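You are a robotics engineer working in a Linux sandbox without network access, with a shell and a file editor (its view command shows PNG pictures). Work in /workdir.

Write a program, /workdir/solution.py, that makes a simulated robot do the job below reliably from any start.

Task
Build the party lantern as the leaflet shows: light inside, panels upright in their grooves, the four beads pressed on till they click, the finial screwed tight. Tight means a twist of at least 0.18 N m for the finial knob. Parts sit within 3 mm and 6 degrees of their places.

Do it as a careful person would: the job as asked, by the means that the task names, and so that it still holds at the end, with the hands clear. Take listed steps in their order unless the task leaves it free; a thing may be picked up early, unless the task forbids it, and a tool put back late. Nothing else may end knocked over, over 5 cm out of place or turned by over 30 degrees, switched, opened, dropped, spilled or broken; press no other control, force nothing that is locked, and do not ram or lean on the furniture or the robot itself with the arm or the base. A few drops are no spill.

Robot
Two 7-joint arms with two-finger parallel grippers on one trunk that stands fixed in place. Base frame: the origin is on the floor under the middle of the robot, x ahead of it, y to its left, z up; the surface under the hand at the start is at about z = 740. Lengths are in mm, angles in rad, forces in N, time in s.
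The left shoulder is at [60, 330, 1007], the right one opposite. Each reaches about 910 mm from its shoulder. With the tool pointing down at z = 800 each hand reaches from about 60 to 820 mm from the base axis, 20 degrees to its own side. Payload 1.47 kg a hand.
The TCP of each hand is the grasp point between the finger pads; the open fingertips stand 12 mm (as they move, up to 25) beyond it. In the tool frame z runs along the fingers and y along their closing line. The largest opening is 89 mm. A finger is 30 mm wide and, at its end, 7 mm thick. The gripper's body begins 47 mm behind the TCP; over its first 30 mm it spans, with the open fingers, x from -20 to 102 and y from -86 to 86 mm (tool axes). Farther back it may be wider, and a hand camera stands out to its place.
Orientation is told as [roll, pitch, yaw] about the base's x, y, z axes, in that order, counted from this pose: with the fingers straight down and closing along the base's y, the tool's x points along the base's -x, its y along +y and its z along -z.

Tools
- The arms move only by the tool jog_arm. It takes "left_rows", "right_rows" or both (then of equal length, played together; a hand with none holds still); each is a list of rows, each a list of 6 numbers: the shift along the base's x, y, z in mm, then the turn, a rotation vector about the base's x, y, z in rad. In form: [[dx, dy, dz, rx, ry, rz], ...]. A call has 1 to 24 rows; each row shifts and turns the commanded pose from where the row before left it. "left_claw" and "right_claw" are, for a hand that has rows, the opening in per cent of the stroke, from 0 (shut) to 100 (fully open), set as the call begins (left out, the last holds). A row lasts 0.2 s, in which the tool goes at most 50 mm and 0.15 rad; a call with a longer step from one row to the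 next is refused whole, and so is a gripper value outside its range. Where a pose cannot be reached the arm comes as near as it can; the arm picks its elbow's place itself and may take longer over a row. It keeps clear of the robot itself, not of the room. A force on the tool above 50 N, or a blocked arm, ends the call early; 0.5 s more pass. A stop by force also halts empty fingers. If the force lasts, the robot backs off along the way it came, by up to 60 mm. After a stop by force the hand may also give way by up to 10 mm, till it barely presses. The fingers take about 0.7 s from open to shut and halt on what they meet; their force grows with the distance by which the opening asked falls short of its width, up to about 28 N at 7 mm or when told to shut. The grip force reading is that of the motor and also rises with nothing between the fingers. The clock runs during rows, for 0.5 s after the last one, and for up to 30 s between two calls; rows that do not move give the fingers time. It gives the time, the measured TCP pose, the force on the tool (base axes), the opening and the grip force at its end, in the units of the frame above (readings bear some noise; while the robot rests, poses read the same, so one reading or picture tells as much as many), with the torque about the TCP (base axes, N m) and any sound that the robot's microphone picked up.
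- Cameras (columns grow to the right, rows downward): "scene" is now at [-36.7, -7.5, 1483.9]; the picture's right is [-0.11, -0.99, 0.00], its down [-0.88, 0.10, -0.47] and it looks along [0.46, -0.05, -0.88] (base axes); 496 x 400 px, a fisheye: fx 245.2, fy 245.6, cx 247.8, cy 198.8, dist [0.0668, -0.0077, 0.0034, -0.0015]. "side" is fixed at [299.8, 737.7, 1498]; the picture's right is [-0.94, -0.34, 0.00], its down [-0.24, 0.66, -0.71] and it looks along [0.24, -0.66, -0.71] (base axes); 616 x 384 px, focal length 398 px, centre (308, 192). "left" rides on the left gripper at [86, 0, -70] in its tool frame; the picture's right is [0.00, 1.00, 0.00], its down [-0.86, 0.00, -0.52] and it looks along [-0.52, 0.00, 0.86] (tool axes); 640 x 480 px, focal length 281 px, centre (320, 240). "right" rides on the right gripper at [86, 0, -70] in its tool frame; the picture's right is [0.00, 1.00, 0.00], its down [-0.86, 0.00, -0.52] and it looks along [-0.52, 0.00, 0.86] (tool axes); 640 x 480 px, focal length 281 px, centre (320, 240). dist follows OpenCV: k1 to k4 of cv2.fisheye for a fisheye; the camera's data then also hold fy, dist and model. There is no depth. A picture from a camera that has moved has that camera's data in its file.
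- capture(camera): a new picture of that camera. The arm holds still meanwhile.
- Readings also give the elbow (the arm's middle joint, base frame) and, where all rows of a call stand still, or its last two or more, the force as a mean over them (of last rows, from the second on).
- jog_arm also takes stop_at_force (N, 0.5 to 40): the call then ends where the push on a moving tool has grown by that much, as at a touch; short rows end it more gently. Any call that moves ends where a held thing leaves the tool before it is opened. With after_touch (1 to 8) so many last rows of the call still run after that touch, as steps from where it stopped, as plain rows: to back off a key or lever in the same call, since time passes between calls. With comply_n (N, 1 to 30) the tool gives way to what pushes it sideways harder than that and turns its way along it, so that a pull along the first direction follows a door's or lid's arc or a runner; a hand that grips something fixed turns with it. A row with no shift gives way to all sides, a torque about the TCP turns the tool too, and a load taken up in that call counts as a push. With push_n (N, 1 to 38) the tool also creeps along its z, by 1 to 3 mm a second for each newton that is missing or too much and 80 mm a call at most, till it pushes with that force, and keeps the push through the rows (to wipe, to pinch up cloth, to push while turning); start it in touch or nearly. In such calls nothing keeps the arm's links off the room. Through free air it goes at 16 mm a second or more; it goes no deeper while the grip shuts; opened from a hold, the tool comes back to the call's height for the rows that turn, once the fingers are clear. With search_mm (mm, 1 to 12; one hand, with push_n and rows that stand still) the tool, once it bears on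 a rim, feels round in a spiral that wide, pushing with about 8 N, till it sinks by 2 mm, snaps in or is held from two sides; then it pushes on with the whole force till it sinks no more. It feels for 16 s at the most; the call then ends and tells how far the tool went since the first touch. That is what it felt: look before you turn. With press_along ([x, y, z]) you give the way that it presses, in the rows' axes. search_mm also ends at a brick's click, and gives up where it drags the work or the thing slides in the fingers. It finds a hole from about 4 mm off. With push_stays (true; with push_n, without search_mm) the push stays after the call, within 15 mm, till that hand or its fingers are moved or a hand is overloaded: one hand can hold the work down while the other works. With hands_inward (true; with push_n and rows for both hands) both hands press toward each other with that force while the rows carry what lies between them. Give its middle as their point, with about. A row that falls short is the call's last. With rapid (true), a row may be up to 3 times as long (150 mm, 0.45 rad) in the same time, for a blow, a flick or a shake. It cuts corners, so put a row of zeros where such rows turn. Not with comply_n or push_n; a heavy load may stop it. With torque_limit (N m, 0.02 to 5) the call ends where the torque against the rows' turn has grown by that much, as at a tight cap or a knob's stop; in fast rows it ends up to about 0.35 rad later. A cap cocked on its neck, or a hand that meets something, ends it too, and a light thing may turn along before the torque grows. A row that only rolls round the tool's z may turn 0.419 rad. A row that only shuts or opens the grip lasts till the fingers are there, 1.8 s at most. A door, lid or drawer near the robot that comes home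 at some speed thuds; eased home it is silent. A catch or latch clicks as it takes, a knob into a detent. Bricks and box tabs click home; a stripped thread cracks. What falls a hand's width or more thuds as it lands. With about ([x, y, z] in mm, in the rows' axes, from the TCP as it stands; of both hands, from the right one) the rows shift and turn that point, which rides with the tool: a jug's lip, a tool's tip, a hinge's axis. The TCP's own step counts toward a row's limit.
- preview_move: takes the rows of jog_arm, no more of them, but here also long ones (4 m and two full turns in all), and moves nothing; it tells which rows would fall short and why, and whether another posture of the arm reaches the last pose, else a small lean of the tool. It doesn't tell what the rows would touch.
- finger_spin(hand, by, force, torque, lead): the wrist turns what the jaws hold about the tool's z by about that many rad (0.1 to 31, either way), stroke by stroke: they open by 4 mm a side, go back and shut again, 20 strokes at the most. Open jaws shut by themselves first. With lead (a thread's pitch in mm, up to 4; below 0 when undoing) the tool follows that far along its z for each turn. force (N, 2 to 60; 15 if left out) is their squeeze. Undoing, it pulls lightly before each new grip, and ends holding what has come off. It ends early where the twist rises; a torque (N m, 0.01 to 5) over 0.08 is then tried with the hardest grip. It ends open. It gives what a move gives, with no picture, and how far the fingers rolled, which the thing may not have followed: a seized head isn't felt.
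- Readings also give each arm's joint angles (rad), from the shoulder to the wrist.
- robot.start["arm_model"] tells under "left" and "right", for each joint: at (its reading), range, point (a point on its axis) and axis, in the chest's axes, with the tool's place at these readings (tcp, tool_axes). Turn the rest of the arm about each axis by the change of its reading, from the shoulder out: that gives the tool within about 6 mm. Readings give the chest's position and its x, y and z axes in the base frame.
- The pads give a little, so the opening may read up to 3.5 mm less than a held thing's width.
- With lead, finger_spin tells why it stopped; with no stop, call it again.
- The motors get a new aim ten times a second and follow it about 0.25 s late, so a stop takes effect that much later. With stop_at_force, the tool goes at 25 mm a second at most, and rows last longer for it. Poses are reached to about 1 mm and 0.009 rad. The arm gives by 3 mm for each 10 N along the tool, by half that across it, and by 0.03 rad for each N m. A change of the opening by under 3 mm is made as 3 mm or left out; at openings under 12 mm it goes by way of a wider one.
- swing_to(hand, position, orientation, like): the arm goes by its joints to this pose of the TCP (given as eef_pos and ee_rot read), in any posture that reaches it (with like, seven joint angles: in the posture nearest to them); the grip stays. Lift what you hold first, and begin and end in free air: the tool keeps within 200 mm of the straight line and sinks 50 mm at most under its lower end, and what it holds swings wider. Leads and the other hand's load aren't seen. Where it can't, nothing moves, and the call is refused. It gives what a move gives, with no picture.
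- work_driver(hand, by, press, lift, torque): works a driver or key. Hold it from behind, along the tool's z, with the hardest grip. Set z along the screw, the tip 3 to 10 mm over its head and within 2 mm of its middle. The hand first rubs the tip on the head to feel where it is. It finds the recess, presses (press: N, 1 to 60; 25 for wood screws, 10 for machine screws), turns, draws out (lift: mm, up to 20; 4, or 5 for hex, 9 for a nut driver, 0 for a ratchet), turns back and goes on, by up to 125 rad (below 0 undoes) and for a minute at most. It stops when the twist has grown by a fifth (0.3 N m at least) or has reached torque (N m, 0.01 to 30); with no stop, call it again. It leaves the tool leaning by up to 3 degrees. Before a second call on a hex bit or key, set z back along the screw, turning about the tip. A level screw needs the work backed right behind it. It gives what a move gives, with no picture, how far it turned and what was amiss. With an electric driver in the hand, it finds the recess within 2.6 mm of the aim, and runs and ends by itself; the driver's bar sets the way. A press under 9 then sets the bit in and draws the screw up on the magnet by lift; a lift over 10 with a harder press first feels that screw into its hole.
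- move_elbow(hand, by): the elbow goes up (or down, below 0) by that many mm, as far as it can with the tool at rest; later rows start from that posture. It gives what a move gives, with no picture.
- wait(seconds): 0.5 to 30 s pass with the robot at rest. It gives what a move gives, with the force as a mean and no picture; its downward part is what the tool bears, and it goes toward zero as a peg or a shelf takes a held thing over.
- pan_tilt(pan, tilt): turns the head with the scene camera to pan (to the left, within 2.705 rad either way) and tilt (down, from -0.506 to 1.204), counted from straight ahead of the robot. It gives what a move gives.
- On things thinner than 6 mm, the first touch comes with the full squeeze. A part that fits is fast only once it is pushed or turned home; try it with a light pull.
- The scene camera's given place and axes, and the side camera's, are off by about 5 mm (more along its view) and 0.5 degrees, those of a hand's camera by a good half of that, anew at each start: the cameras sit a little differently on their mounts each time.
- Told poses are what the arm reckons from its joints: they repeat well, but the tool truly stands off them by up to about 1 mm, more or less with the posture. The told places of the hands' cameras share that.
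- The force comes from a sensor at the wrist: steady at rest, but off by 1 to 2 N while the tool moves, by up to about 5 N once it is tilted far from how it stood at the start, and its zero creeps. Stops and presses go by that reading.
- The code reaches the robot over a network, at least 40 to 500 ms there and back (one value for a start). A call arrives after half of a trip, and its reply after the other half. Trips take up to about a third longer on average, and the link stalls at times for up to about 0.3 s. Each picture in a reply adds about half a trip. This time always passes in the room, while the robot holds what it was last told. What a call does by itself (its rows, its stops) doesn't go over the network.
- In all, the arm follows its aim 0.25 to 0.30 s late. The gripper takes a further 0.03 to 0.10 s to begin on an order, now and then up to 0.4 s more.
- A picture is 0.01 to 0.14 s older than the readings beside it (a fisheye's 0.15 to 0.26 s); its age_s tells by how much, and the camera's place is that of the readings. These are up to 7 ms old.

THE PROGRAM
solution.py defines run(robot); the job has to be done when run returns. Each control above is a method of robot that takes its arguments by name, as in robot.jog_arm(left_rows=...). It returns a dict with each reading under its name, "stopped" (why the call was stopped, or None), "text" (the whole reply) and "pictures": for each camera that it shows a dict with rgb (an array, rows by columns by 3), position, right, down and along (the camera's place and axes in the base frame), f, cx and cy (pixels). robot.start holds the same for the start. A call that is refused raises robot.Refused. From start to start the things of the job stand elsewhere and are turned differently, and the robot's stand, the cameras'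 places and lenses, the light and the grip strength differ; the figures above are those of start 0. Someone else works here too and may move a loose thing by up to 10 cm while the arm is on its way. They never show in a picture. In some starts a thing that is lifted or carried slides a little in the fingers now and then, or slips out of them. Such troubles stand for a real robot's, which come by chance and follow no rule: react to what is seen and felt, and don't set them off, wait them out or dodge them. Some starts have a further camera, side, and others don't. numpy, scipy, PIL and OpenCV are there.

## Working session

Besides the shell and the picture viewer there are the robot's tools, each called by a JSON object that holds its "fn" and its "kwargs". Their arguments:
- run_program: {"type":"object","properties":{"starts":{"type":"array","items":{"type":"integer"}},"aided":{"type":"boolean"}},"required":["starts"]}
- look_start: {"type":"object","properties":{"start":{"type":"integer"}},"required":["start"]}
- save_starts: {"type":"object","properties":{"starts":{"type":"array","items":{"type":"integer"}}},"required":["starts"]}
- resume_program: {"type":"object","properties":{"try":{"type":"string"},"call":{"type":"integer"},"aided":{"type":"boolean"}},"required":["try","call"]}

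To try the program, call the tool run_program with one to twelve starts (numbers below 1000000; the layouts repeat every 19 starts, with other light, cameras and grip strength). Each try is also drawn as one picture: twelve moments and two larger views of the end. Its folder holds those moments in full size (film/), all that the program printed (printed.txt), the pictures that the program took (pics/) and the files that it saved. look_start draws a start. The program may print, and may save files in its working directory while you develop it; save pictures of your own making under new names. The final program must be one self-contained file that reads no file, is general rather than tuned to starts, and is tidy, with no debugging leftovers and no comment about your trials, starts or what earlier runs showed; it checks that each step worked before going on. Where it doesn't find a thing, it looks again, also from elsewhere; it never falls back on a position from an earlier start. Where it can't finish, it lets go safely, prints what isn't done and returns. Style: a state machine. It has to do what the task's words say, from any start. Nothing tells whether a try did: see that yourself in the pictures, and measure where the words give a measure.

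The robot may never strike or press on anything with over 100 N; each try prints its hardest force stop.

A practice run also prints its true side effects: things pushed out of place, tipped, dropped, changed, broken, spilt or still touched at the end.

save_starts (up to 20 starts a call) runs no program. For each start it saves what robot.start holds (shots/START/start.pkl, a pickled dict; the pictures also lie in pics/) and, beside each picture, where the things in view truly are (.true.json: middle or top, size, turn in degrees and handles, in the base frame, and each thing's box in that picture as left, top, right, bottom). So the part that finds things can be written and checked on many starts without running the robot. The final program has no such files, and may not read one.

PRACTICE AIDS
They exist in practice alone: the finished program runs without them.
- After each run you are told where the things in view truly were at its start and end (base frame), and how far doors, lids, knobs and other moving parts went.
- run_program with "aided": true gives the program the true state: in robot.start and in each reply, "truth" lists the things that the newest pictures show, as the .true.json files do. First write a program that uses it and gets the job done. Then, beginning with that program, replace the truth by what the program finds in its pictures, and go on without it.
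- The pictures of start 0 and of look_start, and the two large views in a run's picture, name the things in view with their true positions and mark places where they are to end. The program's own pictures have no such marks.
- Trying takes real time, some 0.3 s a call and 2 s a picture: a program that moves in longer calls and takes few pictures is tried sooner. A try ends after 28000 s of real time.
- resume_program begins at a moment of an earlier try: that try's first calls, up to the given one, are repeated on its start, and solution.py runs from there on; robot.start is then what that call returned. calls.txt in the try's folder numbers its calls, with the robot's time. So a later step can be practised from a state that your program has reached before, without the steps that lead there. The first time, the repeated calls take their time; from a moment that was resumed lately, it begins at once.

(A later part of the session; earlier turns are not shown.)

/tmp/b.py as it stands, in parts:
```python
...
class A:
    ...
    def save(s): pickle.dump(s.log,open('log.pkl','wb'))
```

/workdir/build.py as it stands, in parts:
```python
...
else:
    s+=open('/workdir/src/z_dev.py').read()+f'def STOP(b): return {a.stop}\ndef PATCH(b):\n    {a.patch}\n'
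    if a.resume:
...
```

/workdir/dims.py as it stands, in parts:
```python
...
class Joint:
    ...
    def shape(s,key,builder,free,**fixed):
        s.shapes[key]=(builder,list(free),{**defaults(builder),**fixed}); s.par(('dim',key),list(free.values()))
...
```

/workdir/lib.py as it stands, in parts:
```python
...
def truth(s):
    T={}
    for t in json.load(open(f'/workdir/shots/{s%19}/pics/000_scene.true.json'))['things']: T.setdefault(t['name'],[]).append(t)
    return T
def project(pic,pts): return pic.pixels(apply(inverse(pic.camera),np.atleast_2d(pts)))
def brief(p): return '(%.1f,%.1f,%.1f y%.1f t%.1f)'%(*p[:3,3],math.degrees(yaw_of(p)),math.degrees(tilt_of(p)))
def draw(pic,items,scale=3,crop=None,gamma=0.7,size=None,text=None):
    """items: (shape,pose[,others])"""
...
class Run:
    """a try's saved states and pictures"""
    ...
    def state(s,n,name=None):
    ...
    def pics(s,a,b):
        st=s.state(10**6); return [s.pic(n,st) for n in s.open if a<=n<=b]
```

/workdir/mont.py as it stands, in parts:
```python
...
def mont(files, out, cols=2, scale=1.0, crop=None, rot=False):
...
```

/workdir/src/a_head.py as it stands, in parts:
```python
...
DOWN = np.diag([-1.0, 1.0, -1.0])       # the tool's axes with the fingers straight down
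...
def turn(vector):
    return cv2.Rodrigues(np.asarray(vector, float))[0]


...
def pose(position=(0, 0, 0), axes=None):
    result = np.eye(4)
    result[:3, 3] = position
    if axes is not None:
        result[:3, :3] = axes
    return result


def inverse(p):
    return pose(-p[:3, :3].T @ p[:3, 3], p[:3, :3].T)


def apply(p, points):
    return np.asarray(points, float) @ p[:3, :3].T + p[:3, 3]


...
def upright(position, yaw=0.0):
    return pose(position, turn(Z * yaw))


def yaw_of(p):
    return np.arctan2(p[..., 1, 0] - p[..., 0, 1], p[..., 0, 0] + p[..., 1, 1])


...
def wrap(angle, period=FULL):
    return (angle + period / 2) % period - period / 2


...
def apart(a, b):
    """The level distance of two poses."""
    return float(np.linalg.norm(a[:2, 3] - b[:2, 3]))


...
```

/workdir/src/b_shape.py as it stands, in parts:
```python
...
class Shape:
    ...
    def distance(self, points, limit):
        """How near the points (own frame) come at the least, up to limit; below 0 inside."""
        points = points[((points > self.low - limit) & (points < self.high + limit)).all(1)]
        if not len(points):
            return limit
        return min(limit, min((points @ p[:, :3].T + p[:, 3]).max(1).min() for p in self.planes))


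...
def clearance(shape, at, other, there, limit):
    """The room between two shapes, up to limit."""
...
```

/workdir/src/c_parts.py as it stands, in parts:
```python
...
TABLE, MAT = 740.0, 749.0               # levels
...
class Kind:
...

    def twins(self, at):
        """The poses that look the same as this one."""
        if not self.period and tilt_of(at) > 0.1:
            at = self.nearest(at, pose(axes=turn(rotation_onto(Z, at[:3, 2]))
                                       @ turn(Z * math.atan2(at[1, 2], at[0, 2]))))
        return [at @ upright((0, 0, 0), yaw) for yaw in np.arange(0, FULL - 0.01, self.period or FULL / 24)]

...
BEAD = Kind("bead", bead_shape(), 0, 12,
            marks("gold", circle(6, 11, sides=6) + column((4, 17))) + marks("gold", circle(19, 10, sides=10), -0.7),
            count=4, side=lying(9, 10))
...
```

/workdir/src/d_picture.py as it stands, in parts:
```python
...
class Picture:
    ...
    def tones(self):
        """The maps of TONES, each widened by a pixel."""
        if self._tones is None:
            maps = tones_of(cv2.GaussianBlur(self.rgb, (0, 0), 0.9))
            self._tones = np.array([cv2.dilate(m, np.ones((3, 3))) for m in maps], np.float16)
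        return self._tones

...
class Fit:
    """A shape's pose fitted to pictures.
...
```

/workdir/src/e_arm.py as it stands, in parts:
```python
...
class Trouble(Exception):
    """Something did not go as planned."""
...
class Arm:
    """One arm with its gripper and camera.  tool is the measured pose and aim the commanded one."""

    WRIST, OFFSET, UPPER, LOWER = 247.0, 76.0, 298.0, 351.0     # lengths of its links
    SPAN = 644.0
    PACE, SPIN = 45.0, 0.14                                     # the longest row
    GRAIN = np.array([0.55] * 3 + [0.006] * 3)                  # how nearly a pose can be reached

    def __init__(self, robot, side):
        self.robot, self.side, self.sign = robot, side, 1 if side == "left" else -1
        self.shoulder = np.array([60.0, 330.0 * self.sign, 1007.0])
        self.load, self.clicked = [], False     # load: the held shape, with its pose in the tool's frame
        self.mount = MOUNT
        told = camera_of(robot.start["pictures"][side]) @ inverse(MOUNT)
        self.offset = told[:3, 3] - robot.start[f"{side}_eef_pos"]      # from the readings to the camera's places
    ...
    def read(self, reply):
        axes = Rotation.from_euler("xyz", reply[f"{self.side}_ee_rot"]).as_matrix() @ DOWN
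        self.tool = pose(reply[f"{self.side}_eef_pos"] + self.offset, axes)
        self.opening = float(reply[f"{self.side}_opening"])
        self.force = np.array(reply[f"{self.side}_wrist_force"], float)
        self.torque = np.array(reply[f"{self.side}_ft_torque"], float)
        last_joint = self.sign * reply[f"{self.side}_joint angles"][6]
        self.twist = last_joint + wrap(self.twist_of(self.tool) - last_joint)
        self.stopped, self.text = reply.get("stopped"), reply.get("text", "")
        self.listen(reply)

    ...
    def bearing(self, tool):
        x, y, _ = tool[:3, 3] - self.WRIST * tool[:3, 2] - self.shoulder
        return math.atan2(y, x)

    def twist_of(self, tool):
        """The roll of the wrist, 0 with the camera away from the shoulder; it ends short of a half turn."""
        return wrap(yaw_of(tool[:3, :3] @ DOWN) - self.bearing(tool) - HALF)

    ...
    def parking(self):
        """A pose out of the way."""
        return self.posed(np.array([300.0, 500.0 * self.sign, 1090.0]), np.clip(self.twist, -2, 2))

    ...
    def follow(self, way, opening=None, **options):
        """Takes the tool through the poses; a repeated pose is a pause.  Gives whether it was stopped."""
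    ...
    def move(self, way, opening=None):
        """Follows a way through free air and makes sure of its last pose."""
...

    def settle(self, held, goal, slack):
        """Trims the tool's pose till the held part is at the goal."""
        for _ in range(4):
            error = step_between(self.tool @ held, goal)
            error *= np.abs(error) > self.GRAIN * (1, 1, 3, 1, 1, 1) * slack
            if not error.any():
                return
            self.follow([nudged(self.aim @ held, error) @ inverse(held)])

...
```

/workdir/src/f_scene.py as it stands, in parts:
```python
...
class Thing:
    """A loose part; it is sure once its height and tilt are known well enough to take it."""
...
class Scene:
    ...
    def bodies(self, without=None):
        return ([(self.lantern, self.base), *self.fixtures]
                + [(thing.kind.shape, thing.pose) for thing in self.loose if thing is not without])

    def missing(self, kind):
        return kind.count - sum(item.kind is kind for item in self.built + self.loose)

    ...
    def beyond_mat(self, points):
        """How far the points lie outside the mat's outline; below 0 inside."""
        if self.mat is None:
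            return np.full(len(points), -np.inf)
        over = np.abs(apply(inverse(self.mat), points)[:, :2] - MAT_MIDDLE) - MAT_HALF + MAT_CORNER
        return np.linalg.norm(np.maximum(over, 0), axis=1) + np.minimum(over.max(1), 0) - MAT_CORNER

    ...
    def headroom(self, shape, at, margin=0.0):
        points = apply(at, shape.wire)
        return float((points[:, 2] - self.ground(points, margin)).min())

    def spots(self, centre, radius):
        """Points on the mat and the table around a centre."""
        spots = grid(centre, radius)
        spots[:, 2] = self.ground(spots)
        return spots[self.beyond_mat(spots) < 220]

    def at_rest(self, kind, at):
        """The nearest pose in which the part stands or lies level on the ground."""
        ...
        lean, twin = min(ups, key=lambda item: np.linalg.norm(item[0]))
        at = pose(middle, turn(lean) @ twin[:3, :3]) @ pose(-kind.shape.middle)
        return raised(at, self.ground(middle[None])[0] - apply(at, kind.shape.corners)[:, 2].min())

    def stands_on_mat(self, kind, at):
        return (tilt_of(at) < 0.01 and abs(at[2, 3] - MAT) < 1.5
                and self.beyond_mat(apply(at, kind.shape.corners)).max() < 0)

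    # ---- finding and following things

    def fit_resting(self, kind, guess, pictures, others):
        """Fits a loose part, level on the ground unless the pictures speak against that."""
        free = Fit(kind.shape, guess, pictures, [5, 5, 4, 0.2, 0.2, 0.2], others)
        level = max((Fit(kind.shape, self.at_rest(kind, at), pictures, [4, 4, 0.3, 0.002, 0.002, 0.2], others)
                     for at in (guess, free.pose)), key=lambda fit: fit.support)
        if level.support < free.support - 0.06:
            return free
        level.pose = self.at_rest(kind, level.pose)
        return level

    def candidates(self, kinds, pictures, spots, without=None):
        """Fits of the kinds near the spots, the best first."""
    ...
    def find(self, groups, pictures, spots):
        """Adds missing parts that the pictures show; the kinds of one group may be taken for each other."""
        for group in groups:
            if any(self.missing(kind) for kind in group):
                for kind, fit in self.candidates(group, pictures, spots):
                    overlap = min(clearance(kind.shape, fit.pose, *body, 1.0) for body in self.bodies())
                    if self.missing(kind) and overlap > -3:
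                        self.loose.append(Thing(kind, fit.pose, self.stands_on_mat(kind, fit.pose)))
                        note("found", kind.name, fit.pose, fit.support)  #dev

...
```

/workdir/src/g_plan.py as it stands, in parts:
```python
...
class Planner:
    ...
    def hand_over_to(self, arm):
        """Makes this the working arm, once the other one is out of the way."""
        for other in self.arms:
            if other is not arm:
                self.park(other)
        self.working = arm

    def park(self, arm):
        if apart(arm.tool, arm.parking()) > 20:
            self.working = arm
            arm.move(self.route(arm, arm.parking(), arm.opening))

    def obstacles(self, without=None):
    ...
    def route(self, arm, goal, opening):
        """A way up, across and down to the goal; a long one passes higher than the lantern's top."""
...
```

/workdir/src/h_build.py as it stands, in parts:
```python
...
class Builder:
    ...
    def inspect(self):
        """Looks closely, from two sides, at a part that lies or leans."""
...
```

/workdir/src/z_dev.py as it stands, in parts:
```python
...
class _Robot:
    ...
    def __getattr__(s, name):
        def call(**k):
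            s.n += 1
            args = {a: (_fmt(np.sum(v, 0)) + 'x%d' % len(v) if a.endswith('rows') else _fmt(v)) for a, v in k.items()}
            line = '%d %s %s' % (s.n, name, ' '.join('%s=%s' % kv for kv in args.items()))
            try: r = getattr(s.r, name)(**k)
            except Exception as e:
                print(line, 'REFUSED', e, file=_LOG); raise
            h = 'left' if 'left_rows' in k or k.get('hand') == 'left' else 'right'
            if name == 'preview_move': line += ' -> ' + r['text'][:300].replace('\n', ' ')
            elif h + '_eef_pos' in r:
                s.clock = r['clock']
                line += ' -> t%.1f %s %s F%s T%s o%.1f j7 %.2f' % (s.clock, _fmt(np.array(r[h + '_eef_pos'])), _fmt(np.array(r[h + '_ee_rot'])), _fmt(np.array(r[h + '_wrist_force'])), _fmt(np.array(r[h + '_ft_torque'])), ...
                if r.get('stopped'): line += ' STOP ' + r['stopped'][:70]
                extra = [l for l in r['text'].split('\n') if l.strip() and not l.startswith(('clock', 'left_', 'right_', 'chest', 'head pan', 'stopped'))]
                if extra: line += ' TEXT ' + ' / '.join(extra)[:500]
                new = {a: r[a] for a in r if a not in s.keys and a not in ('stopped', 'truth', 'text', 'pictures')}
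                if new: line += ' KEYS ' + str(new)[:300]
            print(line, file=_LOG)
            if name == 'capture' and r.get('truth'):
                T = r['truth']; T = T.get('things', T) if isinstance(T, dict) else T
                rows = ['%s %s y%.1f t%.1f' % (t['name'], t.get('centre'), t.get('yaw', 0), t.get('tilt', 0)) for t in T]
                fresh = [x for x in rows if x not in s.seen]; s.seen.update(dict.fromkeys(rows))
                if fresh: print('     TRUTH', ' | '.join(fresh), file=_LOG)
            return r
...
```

```bash
cd /workdir && cat > t4.py <<'EOF'
from lib import *
ims=[]
for name,a,b,pt in (('011_start5',360,366,(227,234,750)),('011_start0',312,321,(322,382,749)),('011_start1',349,357,(220,60,749))):
    r=Run(name); st=r.state(10**6)
    print(name,'mat',brief(st.scene.mat),'beyond',st.scene.beyond_mat(np.array([pt])))
    for p in r.pics(a,b)[:2]:
        u=project(p,np.array(pt,float))[0]
        crop=[int(max(0,u[0]-70)),int(max(0,u[1]-55)),int(u[0]+70),int(u[1]+55)]
        ims.append(draw(p,[],crop=crop,scale=3.5,text=f'{name} {p.n}'))
mont(ims,2,'v/a.png') if False else None
import inspect; print(inspect.getsource(mont))
H=max(i.shape[0] for i in ims); W=max(i.shape[1] for i in ims)
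out=np.zeros((H*3,W*2,3),'u1')
for k,i in enumerate(ims): out[(k//2)*H:(k//2)*H+i.shape[0],(k%2)*W:(k%2)*W+i.shape[1]]=i
_Im=__import__('PIL.Image').Image; _Im.fromarray(out).save('v/a.png')
for s in range(19):
    T=truth(s); print(s,[ (t['centre'],round(t.get('tilt',0))) for t in T.get('corner bead',[])], [(t['centre'],round(t.get('tilt',0))) for k in T if 'finial' in k for t in T[k]])
EOF
python3 t4.py
```

```text
011_start5 mat (309.2,104.6,749.0 y0.5 t0.0) beyond [11.53]
011_start0 mat (408.2,293.0,749.0 y2.6 t0.0) beyond [12.57]
011_start1 mat (299.8,169.2,749.0 y1.8 t0.0) beyond [13.79]
def mont(files, out, cols=2, scale=1.0, crop=None, rot=False):
    ims=[]
    for f in files:
        im=np.array(Image.open(f).convert('RGB')) if isinstance(f,str) else f
        if crop: im=im[crop[1]:crop[3],crop[0]:crop[2]]
        if rot: im=im[::-1,::-1]
        im=cv2.resize(np.ascontiguousarray(im),None,fx=scale,fy=scale,interpolation=cv2.INTER_CUBIC if scale>=1 else cv2.INTER_AREA)
        if isinstance(f,str): cv2.putText(im,f[-28:],(3,14),0,0.45,(255,255,0),1)
        ims.append(im)
    h=max(i.shape[0] for i in ims); w=max(i.shape[1] for i in ims)
    rows=(len(ims)+cols-1)//cols
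    M=np.zeros((rows*h,cols*w,3),np.uint8)
    for k,i in enumerate(ims):
        M[(k//cols)*h:(k//cols)*h+i.shape[0],(k%cols)*w:(k%cols)*w+i.shape[1]]=i
    Image.fromarray(M).save(out)

0 [([351.0, 305.0, 759.0], 0), ([439.0, 371.0, 759.0], 0), ([322.0, 382.0, 749.0], 90)] []
1 [([230.0, 244.0, 759.0], 0), ([311.0, 135.0, 759.0], 0), ([222.0, 60.0, 749.0], 90)] []
2 [([344.0, 257.0, 759.0], 0), ([279.0, 113.0, 750.0], 0), ([277.0, 189.0, 750.0], 0)] []
3 [([422.0, 216.0, 759.0], 0), ([236.0, 81.0, 759.0], 0), ([320.0, 84.0, 759.0], 0)] []
4 [([314.0, 19.0, 759.0], 0), ([315.0, 111.0, 759.0], 0), ([318.0, 243.0, 759.0], 0)] []
5 [([395.0, 145.0, 759.0], 0), ([227.0, 234.0, 750.0], 0), ([266.0, 171.0, 759.0], 0)] []
6 [([333.0, 157.0, 749.0], 90), ([437.0, 125.0, 759.0], 0), ([490.0, 247.0, 759.0], 0)] []
7 [([275.0, 161.0, 759.0], 0), ([229.0, 162.0, 750.0], 0), ([266.0, 100.0, 759.0], 0)] []
8 [([367.0, 104.0, 759.0], 0), ([274.0, -100.0, 759.0], 0), ([237.0, 159.0, 759.0], 0)] []
9 [([295.0, -80.0, 759.0], 0), ([494.0, 203.0, 759.0], 0), ([387.0, -100.0, 759.0], 0)] []
10 [([461.0, 335.0, 759.0], 0), ([460.0, 133.0, 759.0], 0), ([429.0, -42.0, 749.0], 90)] []
11 [([276.0, -16.0, 750.0], 0), ([311.0, 296.0, 759.0], 0), ([326.0, 113.0, 759.0], 0)] []
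12 [([451.0, 474.0, 759.0], 0), ([364.0, 209.0, 759.0], 0), ([549.0, 294.0, 759.0], 0)] []
13 [([379.0, 141.0, 759.0], 0), ([330.0, -9.0, 750.0], 0), ([361.0, 211.0, 759.0], 0)] []
14 [([286.0, 23.0, 759.0], 0), ([391.0, 143.0, 759.0], 0), ([285.0, 229.0, 759.0], 0)] []
15 [([379.0, 150.0, 750.0], 0), ([486.0, 322.0, 759.0], 0), ([475.0, -77.0, 759.0], 0)] []
16 [([439.0, -13.0, 759.0], 0), ([398.0, 82.0, 759.0], 0), ([495.0, 189.0, 759.0], 0)] []
17 [([317.0, 275.0, 759.0], 0), ([294.0, 60.0, 759.0], 0), ([404.0, 266.0, 759.0], 0)] []
18 [([307.0, 364.0, 759.0], 0), ([286.0, 263.0, 759.0], 0), ([227.0, 184.0, 750.0], 0)] []
```

View /workdir/v/a.png

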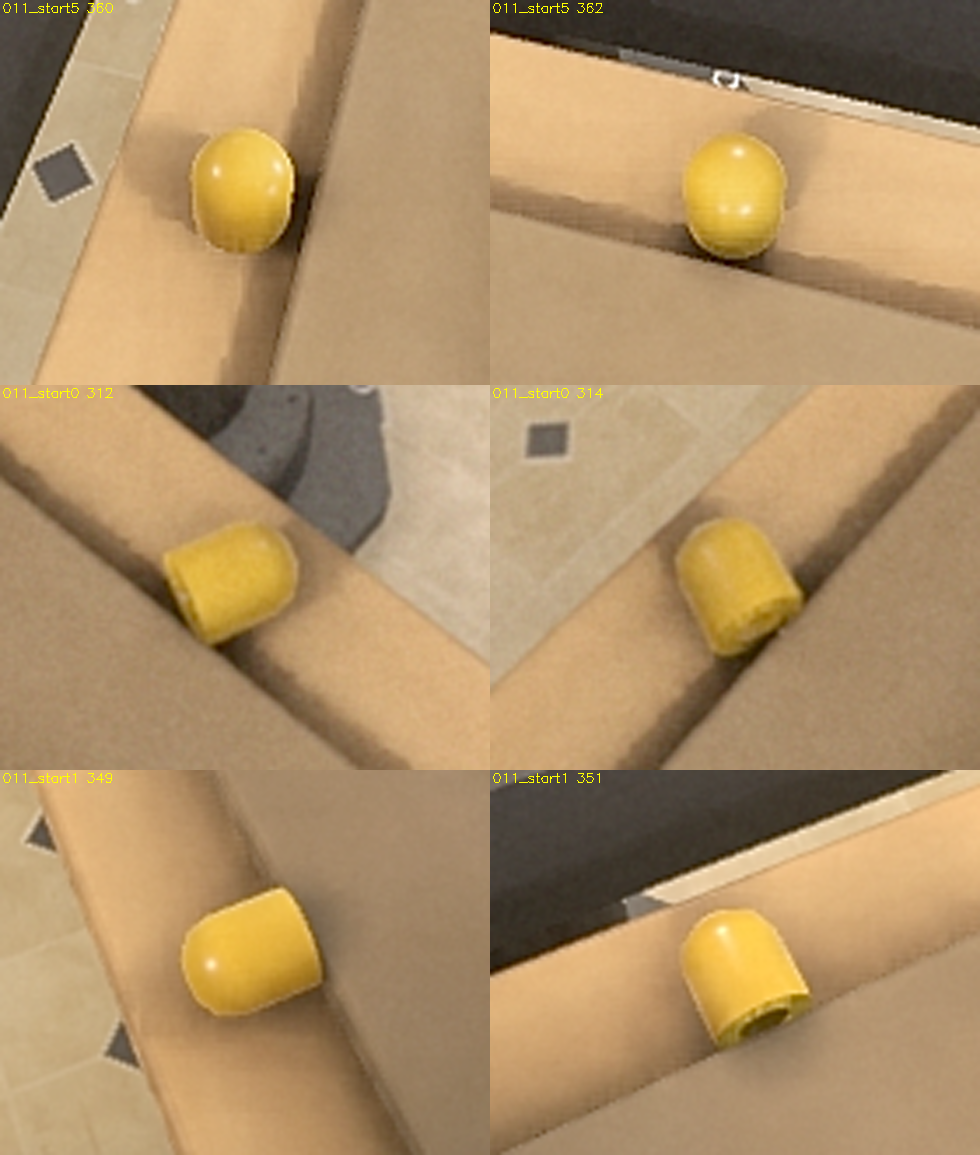

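```bash
cd /workdir && cat > t5.py <<'EOF'
from lib import *
import lib
def note(*a): print('   ',*[brief(x) if isinstance(x,np.ndarray) and x.shape==(4,4) else ('%.2f'%x if isinstance(x,float) else x) for x in a])
lib.note=note
ims=[]
for name,a,b,pt in (('011_start5',360,366,(227,234,750)),('011_start0',312,321,(322,382,749)),('011_start1',349,357,(220,60,749))):
    r=Run(name); st=r.state(a); sc=st.scene
    sc.loose=[t for t in sc.loose if np.linalg.norm(t.middle-pt)>30]
    pics=r.pics(a,b)[:2]
    print(name)
    c=sc.candidates([BEAD],pics,sc.spots(np.array(pt,float),24))
    others=sc.bodies()
    best=[]
    for rest,hs in BEAD.rests:
        for h in hs:
            g=upright((pt[0],pt[1],TABLE),h)@rest
            f=sc.fit_resting(BEAD,g,pics,others); best.append((f.support,f))
    best.sort(key=lambda x:-x[0])
    for s,f in best[:3]: print('  brute',brief(f.pose),'%.2f'%s,f.count,apply(f.pose,BEAD.shape.middle))
    for p in pics:
        ims.append(draw(p,[(BEAD.shape,best[0][1].pose)],size=330,text=f'{name} {p.n}'))
        u=project(p,np.array(pt,float))[0].astype(int)
        t=p.tones[2][max(0,u[1]-45):u[1]+45,max(0,u[0]-45):u[0]+45].astype('f4')
        ims.append(cv2.resize(np.dstack([t*255]*3).astype('u1'),(330,330))[::-1,::-1])
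mont(ims,'v/a.png',4)
EOF
python3 t5.py
```

```text
011_start5
    candidate bead (231.0,234.0,740.0 y0.0 t0.0) (227.1,234.8,740.0 y-4.1 t0.0) 0.89 104 0.93
    candidate bead (210.3,247.0,749.0 y-30.0 t90.0) (215.0,243.2,749.0 y-31.0 t90.0) 0.26 106 0.80
  brute (227.1,234.8,740.0 y2.8 t0.0) 0.90 103 [227.13 234.84 750.4 ]
  brute (238.0,233.7,748.3 y174.9 t75.6) 0.64 104 [228.03 234.96 750.84]
  brute (236.5,236.0,749.0 y-173.1 t90.0) 0.60 105 [226.18 234.75 749.  ]
011_start0
    candidate bead (322.0,382.0,740.0 y0.0 t0.0) (327.0,382.7,739.0 y-2.2 t26.3) 0.57 113 0.88
    candidate bead (342.7,369.0,749.0 y150.0 t90.0) (337.8,375.0,749.0 y155.0 t90.0) 0.39 104 0.72
    candidate bead (348.0,386.0,758.0 y180.0 t90.0) (343.7,384.4,749.0 y-171.0 t90.0) 0.26 112 0.66
  brute (332.4,378.0,749.0 y158.8 t90.0) 0.79 111 [322.68 381.74 749.  ]
  brute (332.4,377.7,749.0 y156.8 t90.0) 0.78 106 [322.81 381.8  749.  ]
  brute (332.4,377.9,749.0 y158.6 t90.0) 0.78 106 [322.76 381.72 749.  ]
011_start1
    candidate bead (220.0,60.0,740.0 y0.0 t0.0) (219.9,63.1,738.2 y2.0 t16.5) 0.61 105 0.93
    candidate bead (240.7,47.0,749.0 y150.0 t90.0) (241.0,50.7,749.0 y154.2 t90.0) 0.12 109 0.59
    candidate bead (240.7,73.0,749.0 y-150.0 t90.0) (226.5,71.2,749.0 y-105.1 t90.0) 0.31 112 0.68
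  brute (231.3,60.6,746.5 y-174.2 t87.0) 0.91 112 [220.89  60.54 747.  ]
  brute (231.2,60.5,746.0 y170.3 t85.5) 0.88 109 [220.84  60.63 746.81]
  brute (231.3,60.1,749.0 y179.9 t90.0) 0.79 107 [220.91  60.13 749.  ]
```

View /workdir/v/a.png

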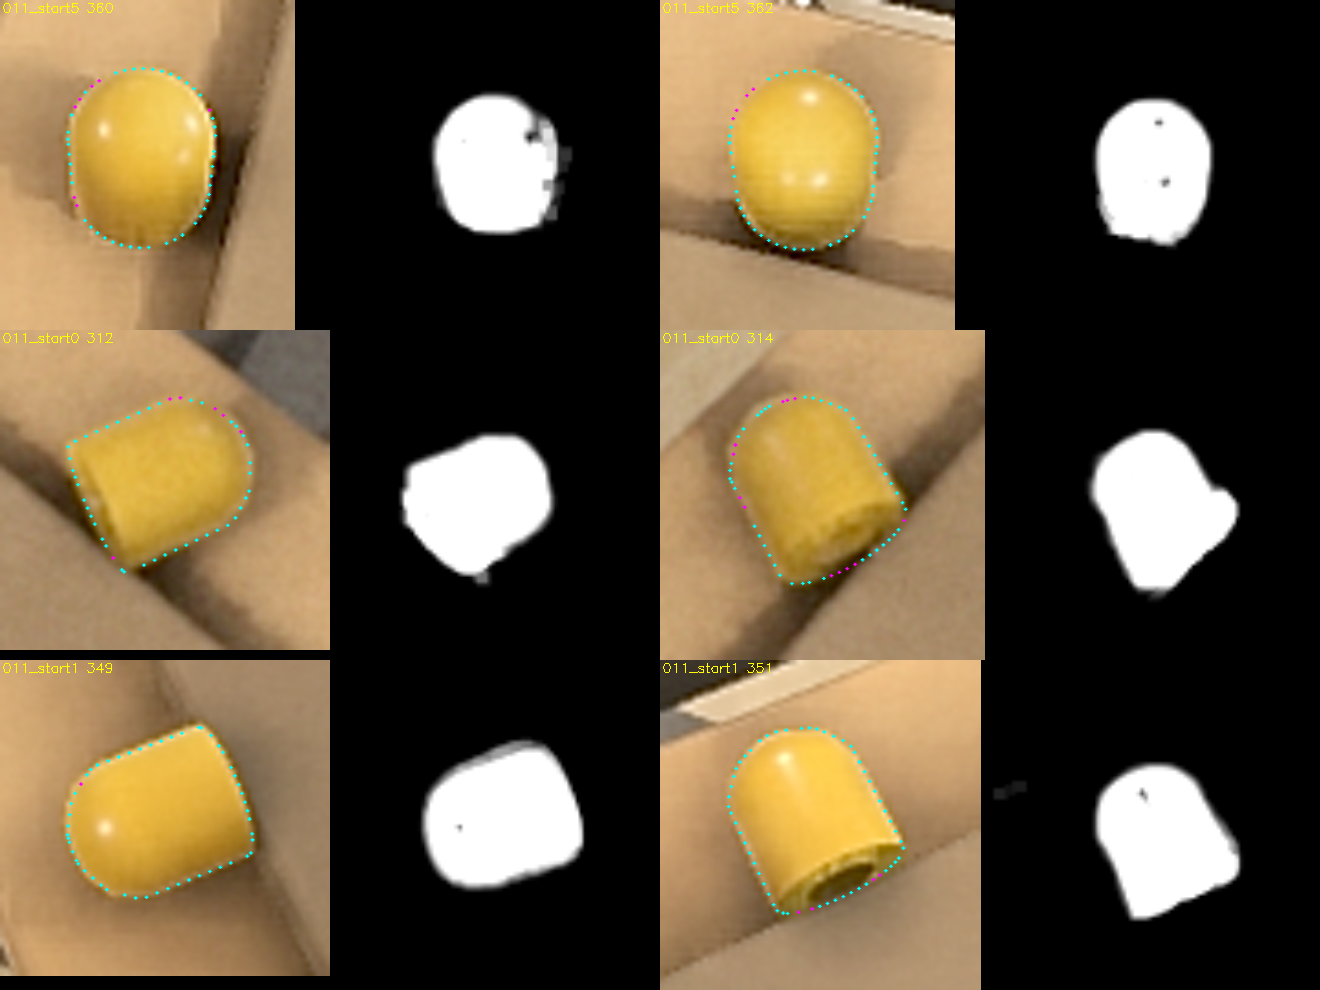

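```bash
cd /workdir && python3 - <<'EOF'
import re
def sub(f,a,b):
    s=open(f).read(); assert s.count(a)==1,(f,a,s.count(a)); open(f,'w').write(s.replace(a,b))
f='src/f_scene.py'
sub(f,'''        free = Fit(kind.shape, guess, pictures, [5, 5, 4, 0.2, 0.2, 0.2], others)
        level = max((Fit(kind.shape, self.at_rest(kind, at), pictures, [4, 4, 0.3, 0.002, 0.002, 0.2], others)
                     for at in (guess, free.pose)), key=lambda fit: fit.support)
        if level.support < free.support - 0.06:
            return free
''','''        def best_level(guesses):
            return max((Fit(kind.shape, self.at_rest(kind, at), pictures, [4, 4, 0.3, 0.002, 0.002, 0.2], others)
                        for at in guesses), key=lambda fit: fit.support)

        free = Fit(kind.shape, guess, pictures, [5, 5, 4, 0.2, 0.2, 0.2], others)
        level = best_level([guess, free.pose])
        if not kind.period and 0.3 < level.support < 0.78:      # a round part looks much the same any way up
            level = best_level([level.pose, *kind.all_rests(apply(free.pose, kind.shape.middle))])
        sunk = max(0.0, -0.7 - self.headroom(kind.shape, free.pose))
        if level.support < free.support - 0.06 - 0.1 * sunk:
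            return free
''')
sub(f,'''                    overlap = min(clearance(kind.shape, fit.pose, *body, 1.0) for body in self.bodies())
                    if self.missing(kind) and overlap > -3:
                        self.loose.append(Thing(kind, fit.pose, self.stands_on_mat(kind, fit.pose)))
''','''                    if self.missing(kind) and self.has_room(kind.shape, fit.pose):
                        sure = fit.support > 0.65 and self.stands_on_mat(kind, fit.pose)
                        self.loose.append(Thing(kind, fit.pose, sure))
''')
sub(f,'''    # ---- finding and following things
''','''    def has_room(self, shape, at):
        """Whether no known body takes up this place."""
        inner = apply(at, [centre for centre, _ in shape.balls])
        return all(clearance(shape, at, other, there, 1.0) > -3 and other.distance(apply(inverse(there), inner), 1.0) > 0
                   for other, there in self.bodies())

    # ---- finding and following things
''')
sub('src/c_parts.py','''    def twins(self, at):''','''    def all_rests(self, middle):
        """The poses in which it can stand or lie, with its middle at this point."""
        return [pose(middle, turn(Z * yaw) @ rest[:3, :3]) @ pose(-self.shape.middle)
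                for rest, headings in self.rests for yaw in headings]

    def twins(self, at):''')
f='src/e_arm.py'
sub(f,'''        last_joint = self.sign * reply[f"{self.side}_joint angles"][6]
        self.twist = last_joint + wrap(self.twist_of(self.tool) - last_joint)
''','''        first, *_, last = self.sign * np.array(reply[f"{self.side}_joint angles"])
        self.twist = last + wrap(self.twist_of(self.tool) - last)
        self.wound = abs(first + self.bearing(self.tool)) > 1.6     # the shoulder creeps round from move to move
''')
sub(f,'''    SPAN = 644.0
''','''    SPAN = 644.0
    EASY = (0.05, -0.72, -0.44, 2.23, -0.28, 1.58)              # its joints when parked, but for the last
''')
sub(f,'''    def settle(self''','''    def swing_to_parking(self):
        """Goes to the parking pose by the joints, which undoes what they have crept."""
        goal = self.parking()
        self.read(self.robot.swing_to(hand=self.side, position=goal[:3, 3].tolist(),
                                      orientation=[0.0, 0.0, float(yaw_of(goal[:3, :3] @ DOWN))],
                                      like=[*self.EASY, float(self.sign * self.twist_of(goal) + 0.33)]))
        self.aim = self.tool

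    def settle(self''')
f='src/g_plan.py'
sub(f,'''            if other is not arm:
                self.park(other)
''','''            if other is not arm:
                self.park(other)
        if arm.wound and not arm.load:
            self.park(arm)
''')
sub(f,'''        if apart(arm.tool, arm.parking()) > 20:
            self.working = arm
            arm.move(self.route(arm, arm.parking(), arm.opening))
''','''        if apart(arm.tool, arm.parking()) > 20 or arm.wound:
            self.working = arm
            if arm.follow(self.route(arm, arm.parking(), arm.opening)):
                raise Trouble(f"the {arm.side} arm was stopped: {arm.stopped}")
            arm.swing_to_parking()
''')
sub('src/z_dev.py',"o%.1f j7 %.2f' % (s.clock,","o%.1f j7 %s' % (s.clock,")
sub('src/z_dev.py',"r[h + '_opening'], r[h + '_joint angles'][6])","r[h + '_opening'], ','.join('%.2f' % v for v in r[h + '_joint angles']))")
EOF
time python3 t5.py; for s in 8 13 17 10 15 7 16; do python3 lg.py 011_start$s -g 'TROUBLE' -w 150 | head -14; done
```

```text
011_start5
    candidate bead (231.0,234.0,740.0 y0.0 t0.0) (227.1,234.8,740.0 y-4.1 t0.0) 0.89 104 0.93
    candidate bead (210.3,247.0,749.0 y-30.0 t90.0) (215.0,243.2,749.0 y-31.0 t90.0) 0.26 106 0.80
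  brute (227.1,234.8,740.0 y2.8 t0.0) 0.90 103 [227.13 234.84 750.4 ]
  brute (227.1,234.8,740.0 y-3.1 t0.0) 0.89 103 [227.13 234.84 750.4 ]
  brute (227.1,234.8,740.0 y-2.8 t0.0) 0.89 104 [227.14 234.83 750.4 ]
011_start0
    candidate bead (322.0,382.0,740.0 y0.0 t0.0) (332.4,377.9,749.0 y158.2 t90.0) 0.78 111 0.69
    candidate bead (342.7,369.0,749.0 y150.0 t90.0) (332.4,377.8,749.0 y158.0 t90.0) 0.79 107 0.69
    candidate bead (348.0,386.0,758.0 y180.0 t90.0) (343.7,384.4,749.0 y-171.0 t90.0) 0.26 112 0.66
  brute (332.4,377.9,749.0 y158.2 t90.0) 0.80 110 [322.76 381.73 749.  ]
  brute (332.4,378.1,749.0 y159.8 t90.0) 0.79 112 [322.64 381.7  749.  ]
  brute (332.4,377.9,749.0 y158.4 t90.0) 0.79 106 [322.77 381.71 749.  ]
011_start1
    candidate bead (220.0,60.0,740.0 y0.0 t0.0) (231.2,60.0,749.0 y179.3 t90.0) 0.81 111 0.69
    candidate bead (240.7,47.0,749.0 y150.0 t90.0) (241.0,50.7,749.0 y154.2 t90.0) 0.12 109 0.59
    candidate bead (240.7,73.0,749.0 y-150.0 t90.0) (224.6,52.1,749.0 y92.7 t90.0) 0.49 113 0.64
  brute (231.3,60.0,749.0 y179.3 t90.0) 0.81 107 [220.86  60.14 749.  ]
  brute (231.2,60.0,749.0 y179.3 t90.0) 0.81 111 [220.85  60.15 749.  ]
  brute (231.3,60.1,749.0 y-179.8 t90.0) 0.80 107 [220.86  60.09 749.  ]
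# 011_start8
417  TROUBLE the small roof did not come up
# 011_start13
121  TROUBLE the post stops 2 mm short of its place
266  TROUBLE the right arm was stopped: stopped in row 4 (right hand): the held thing left the tool; the commanded pose is now the measured one
279  TROUBLE the top frame did not come up
372  TROUBLE the fingers met something beside the bead
384  TROUBLE the fingers met something beside the bead
534  TROUBLE the finial is not between the fingers
563  TROUBLE the finial is not between the fingers
# 011_start17
319  TROUBLE the bead is 4 mm off its place
515  TROUBLE the right arm fell short of its pose
518  TROUBLE the right arm fell short of its pose
522  TROUBLE the right arm fell short of its pose
526  TROUBLE the right arm fell short of its pose
529  TROUBLE the right arm fell short of its pose
532  TROUBLE the right arm fell short of its pose
535  TROUBLE the right arm fell short of its pose
538  TROUBLE the right arm fell short of its pose
# 011_start10
116  TROUBLE the post stops 9 mm short of its place
201  TROUBLE the panel stops 4 mm short of its place
230  TROUBLE the left arm was stopped: stopped in row 13 (left hand): the held thing left the tool; the commanded pose is now the measured one
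298  TROUBLE the panel was not found
347  TROUBLE the panel was not found
# 011_start15
482  TROUBLE the right arm fell short of its pose
486  TROUBLE the right arm fell short of its pose
490  TROUBLE the right arm fell short of its pose
494  TROUBLE the right arm fell short of its pose
498  TROUBLE the right arm fell short of its pose
502  TROUBLE the right arm fell short of its pose
505  TROUBLE the right arm fell short of its pose
509  TROUBLE the right arm fell short of its pose
# 011_start7
378  TROUBLE the left arm fell short of its pose
381  TROUBLE the left arm fell short of its pose
384  TROUBLE the left arm fell short of its pose
387  TROUBLE the left arm fell short of its pose
390  TROUBLE the left arm fell short of its pose
393  TROUBLE the left arm fell short of its pose
396  TROUBLE the left arm fell short of its pose
399  TROUBLE the left arm fell short of its pose
# 011_start16
237  TROUBLE the right arm was stopped: stopped in row 1 (right hand): the held thing left the tool; the commanded pose is now the measured one
real	0m15.130s
user	0m15.245s
sys	0m0.072s
```

```bash
cd /workdir && python3 lg.py 011_start8 408 428 -w 200; python3 lg.py 011_start13 108 130 -w 200
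```

```text
# 011_start8
 inspected small roof (622.8,-334.3,740.0 y27.6 t0.0) 0.97 397 headroom 0.00
== choose call 408 clock 754 real 3977 cpu 83 small roof 2 tries 0
 plan small roof right 0.09 lean 0.00 0.00 (622.8,-334.3,779.4 y-152.4 t0.0) (386.7,-22.6,991.0 y-83.3 t0.2) ok
== approach call 410 clock 754 real 3981 cpu 83 small roof 2 tries 0
411 R[8.0 11.8 -14.6 -0 -0 -0.469]x6 c40.45 -> t757.5 [623.6 -334.6 824.5] [0.009 -0.008 -2.7] F[0.9 -0.3 -0.5] T[0.04 0.15 0] o36.3
 track small roof (622.5,-334.5,740.1 y27.6 t0.0) 0.95 200 moved 0.34
== grasp call 412 clock 758 real 3989 cpu 83 small roof 2 tries 1
413 R[-0.305 -0.171 -10.0 0 -0 -0]x1 -> t759.4 [622.5 -334.8 814.4] [0.009 -0.008 -2.7] F[1.2 -0.2 -0.4] T[0.01 0.2 0] o36.3
414 R[0 0 -35.0 0 0 0]x4 saf=6 -> t762.1 [622.5 -334.8 779.0] [0.009 -0.008 -2.7] F[1.1 -0.7 -0.5] T[0.08 0.17 0] o36.3
 track small roof (622.3,-334.6,740.1 y27.7 t0.0) 0.89 179 moved 0.27
416 R[0 0 0 0 0 0]x1 c0.00 -> t764.2 [622.7 -334.7 779.2] [0.009 -0.007 -2.7] F[1.3 -0.6 -0.5] T[0.07 0.18 -0.01] o21.8
417 R[0 0 28.0 0 0 0]x2 saf=20 -> t766.5 [622.8 -334.6 807.5] [0.009 -0.007 -2.7] F[0.8 -0.4 -0.5] T[0.06 0.13 0] o0.0 STOP stopped in row 2 (right hand): the held thing left the tool; the comma
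 TROUBLE the small roof did not come up
== recover call 417 clock 766 real 4020 cpu 83 small roof 2 tries 2
418 R[0 0 0 0 0 0]x1 c40.45 -> t768.0 [622.8 -334.6 807.5] [0.009 -0.008 -2.7] F[0.7 -0.5 -0.9] T[0.06 0.13 0.01] o35.9
419 R[0 0 55.0 0 0 0]x2 -> t769.4 [622.2 -334.6 862.6] [0.011 -0.007 -2.7] F[0.7 0.2 -0.8] T[-0.04 0.14 0] o35.9
== choose call 419 clock 769 real 4029 cpu 83 small roof 2 tries 2
== search call 419 clock 769 real 4029 cpu 83 small roof 2 tries 2
420 R[17.0 8.6 51.5 0.011 -0.002 -0.006]x5 c100.00 -> t771.3 [640.2 -325.6 913.9] [-0.002 -0.002 -2.7] F[0.9 -0.3 -0.7] T[0.05 0.15 0] o88.9
 TRUTH small roof [627.0, -334.0, 753.0] y-61.0 t0.0
 found small roof (626.3,-333.7,740.0 y29.0 t0.0) 0.95
== choose call 421 clock 771 real 4037 cpu 83 small roof 2 tries 2
== inspect call 421 clock 771 real 4037 cpu 83 small roof 2 tries 2
422 R[-26.4 -14.2 -75.0 0 -0 -0.017]x4 c100.00 -> t774.0 [613.5 -339.6 839.2] [-0.002 -0.003 -2.7] F[0.4 -0.3 -0.4] T[0.03 0.07 0] o88.9
424 R[6.7 19.6 0 0 -0 -1.6]x14 c100.00 -> t778.2 [619.9 -321.2 839.1] [0 -0.002 2.0] F[0.7 -0.6 -0.6] T[0.09 0.12 -0.01] o88.9
 inspected small roof (626.2,-334.0,740.0 y28.9 t0.0) 0.94 416 headroom 0.00
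== choose call 425 clock 778 real 4057 cpu 84 small roof 2 tries 2
 plan small roof right 0.10 lean 0.00 0.00 (626.2,-334.0,779.4 y118.9 t0.0) (386.7,-22.6,991.0 y-173.3 t0.2) ok
== approach call 427 clock 778 real 4060 cpu 84 small roof 2 tries 2
428 R[6.1 -13.4 -14.6 0 0 0.057]x3 c40.45 -> t781.2 [626.2 -334.6 824.3] [0 0 2.1] F[0.7 -0.2 -0.6] T[0.03 0.11 0] o35.9
# 011_start13
108 L[0.8 2.4 -0.007 0.008 -0 0]x1 -> t200.5 [452.3 -25.1 1005.6] [-0.005 -0.003 3.0] F[0.2 -0.3 -0.1] T[0.06 0.01 0] o19.9
109 L[0 -2.5 0 0 0 0]x1 -> t201.4 [452.2 -27.7 1005.5] [-0.005 -0.003 3.0] F[0 -0.5 0] T[0.08 -0.01 0] o19.9
 settled [0.173 0.057 0.314 -5.4 -2.2 -0.677]
 TRUTH lantern post [454.0, -27.0, 955.0] y171.0 t0.0
 held (-0.8,-0.4,103.4 y-0.0 t0.3) 0.64 0.12 200
 lantern (514.6,19.4,748.6 y-8.9 t0.1) 0.87 817
 error [0.285 1.7 0.053 -4.1 -0.761 0.239]
111 L[0 1.7 0 0 0 0]x1 -> t203.7 [452.5 -26.4 1005.8] [-0.003 -0.003 3.0] F[-0.1 -0.4 0] T[0.06 -0.03 0] o19.9
112 L[0 -1.2 0 0 0 0]x1 -> t204.6 [452.4 -27.5 1005.2] [-0.005 -0.003 3.0] F[0 0 0] T[0.01 -0.02 0.01] o19.9
 settled [0.139 -0.351 0.64 -5.4 -2.2 -0.568]
== seat call 112 clock 205 real 995 cpu 38 post 14 tries 1
113 L[0 0 -143.9 0 0 0]x18 saf=6 -> t206.8 [452.0 -27.8 997.5] [-0.005 -0.007 3.0] F[0.1 -0.3 0] T[0.05 0 -0.02] o19.9 STOP stopped in row 7 (left hand): the force on the tool changed by as much
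 lowered 133.67 [0.1 -0.3 0]
 TRUTH lantern post [453.0, -27.0, 946.0] y171.0 t0.0
 held (-0.8,-0.5,103.3 y0.0 t0.3) 0.64 0.13 204
 lantern (514.5,19.5,748.6 y-8.9 t0.2) 0.84 837
 seated 133.80
115 L[0 0 0 0 0 0]x2 push_n=10  search_mm=3 -> t221.0 [452.1 -27.4 917.5] [-0.005 -0.007 3.0] F[0.3 -0.2 -0.2] T[0.05 0.03 0.02] o19.9
 searched 53.82 [0.3 -0.2 -0.2]
116 L[0 0 -56.3 0 0 0]x10 saf=6 -> t224.9 [452.0 -27.5 866.7] [-0.005 -0.007 3.0] F[0 -0.6 0.6] T[0.1 -0.01 0] o19.9 STOP stopped in row 9 (left hand): the force on the tool changed by as much
 lowered 3.02 [0 -0.6 0.6]
 TRUTH lantern base [515.0, 20.0, 822.0] y82.0 t0.0 | battery light [516.0, 20.0, 792.0] y-42.0 t0.0 | lantern post [453.0, -27.0, 816.0] y171.0 t1.0 | lantern post [468.0, 83.0, 816.0] y-8.0 t0.0 | l
 held (-0.4,-0.5,103.2 y0.0 t0.3) 0.58 0.12 139
 lantern (514.8,18.0,748.8 y-8.1 t0.2) 0.86 634
 seated 3.09
118 L[0 0 0 0 0 0]x2 push_n=10  search_mm=3 -> t237.9 [442.9 -26.9 866.5] [0.002 0.011 3.0] F[4.8 -1.5 7.6] T[0.05 -0.12 0] o19.9 TEXT the left tool went since the first touch: [-9.2, 0.5, -0.3]
 searched 2.72 [4.8 -1.5 7.6]
119 L[0 0 -5.2 0 0 0]x3 saf=6 -> t239.2 [443.7 -26.8 866.6] [0 0.005 3.0] F[0.4 0.4 0.5] T[0.05 -0.02 0.01] o19.9 STOP stopped in row 3 (left hand): the force on the tool changed by as much
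 lowered 2.82 [0.4 0.4 0.5]
 TRUTH lantern base [510.0, 17.0, 822.0] y79.0 t0.0 | battery light [511.0, 16.0, 792.0] y-45.0 t0.0 | lantern post [445.0, -27.0, 816.0] y170.0 t0.0 | lantern post [467.0, 82.0, 816.0] y-11.0 t0.0 | 
 held (-0.4,-0.5,102.7 y0.0 t0.3) 0.70 0.13 172
 lantern (511.5,15.0,749.2 y-10.3 t0.2) 0.60 613
 seated 2.77
121 L[0 0 0 0 0 0]x2 push_n=10  search_mm=3 -> t258.0 [446.7 -23.3 865.9] [0.007 0.011 2.9] F[-3.1 -4.9 8.2] T[0.13 -0.06 0.01] o19.9 TEXT the left tool went since the first touch: [2.7, 4.0, -0.6]
 searched 2.03 [-3.1 -4.9 8.2]
 TROUBLE the post stops 2 mm short of its place
== recover call 121 clock 258 real 1423 cpu 42 post 14 tries 2
122 L[0 0 140.0 0 0 0]x3 saf=15 -> t264.3 [448.4 -16.5 1000.1] [0 0.007 2.9] F[0 -0.2 -0.2] T[0.04 -0.02 0] o19.9
== carry call 122 clock 264 real 1488 cpu 42 post 14 tries 2
123 L[-0.501 -13.8 5.8 0.009 0.009 0.021]x4 -> t265.8 [446.7 -30.3 1005.3] [-0.005 -0.005 3.0] F[0 0.2 0] T[-0.01 -0.02 0] o19.9
== line_up call 123 clock 266 real 1493 cpu 42 post 14 tries 2
 TRUTH lantern base [514.0, 23.0, 822.0] y76.0 t0.0 | battery light [515.0, 23.0, 792.0] y-47.0 t0.0 | lantern post [448.0, -30.0, 956.0] y170.0 t1.0 | lantern post [473.0, 89.0, 816.0] y-13.0 t0.0 | 
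 held (-0.4,-0.4,102.2 y0.0 t0.2) 0.64 0.11 199
 lantern (514.4,17.6,749.3 y-11.4 t0.2) 0.44 827
 error [3.6 5.4 0.051 -5.9 -2.6 -26.1]
125 L[3.6 5.4 0 0 0 -0.026]x1 -> t268.2 [450.9 -25.5 1005.0] [-0.007 -0.005 2.9] F[-0.2 -0.4 -0.1] T[0.08 -0.05 0] o19.9
126 L[-0.604 -0.908 0 -0.008 0 -0]x1 -> t269.1 [449.9 -25.8 1005.0] [0.003 -0.004 2.9] F[-0.2 -0.4 -0.3] T[0.08 -0.04 0] o19.9
 settled [0.495 -0.388 0.339 2.2 -4.5 -1.9]
 TRUTH lantern post [451.0, -26.0, 955.0] y169.0 t1.0
 held (-0.5,-0.4,102.2 y0.0 t0.2) 0.64 0.13 201
 lantern (513.3,21.5,748.0 y-14.2 t0.2) 0.85 816
 error [-2.6 8.7 -1.1 2.4 -2.4 -50.0]
128 L[-2.5 8.7 0 -0 0 -0.05]x1 -> t271.5 [447.3 -17.6 1004.8] [0.002 -0.003 2.9] F[-0.2 -0.4 -0.4] T[0.06 -0.04 0.01] o19.9
129 L[0 -1.6 0 0 0 0]x1 -> t272.4 [447.6 -19.1 1005.9] [0.002 -0.003 2.9] F[0.1 -0.2 -0.3] T[0.04 -0.01 0.01] o19.9
130 L[-0.587 0 -2.0 0 0 0]x1 -> t273.3 [447.5 -18.8 1003.5] [0.002 -0.003 2.9] F[-0.1 -0.1 -0.2] T[0.02 -0.04 0.01] o19.9
 settled [-0.487 -0.413 0.443 1.2 -3.4 -2.6]
```

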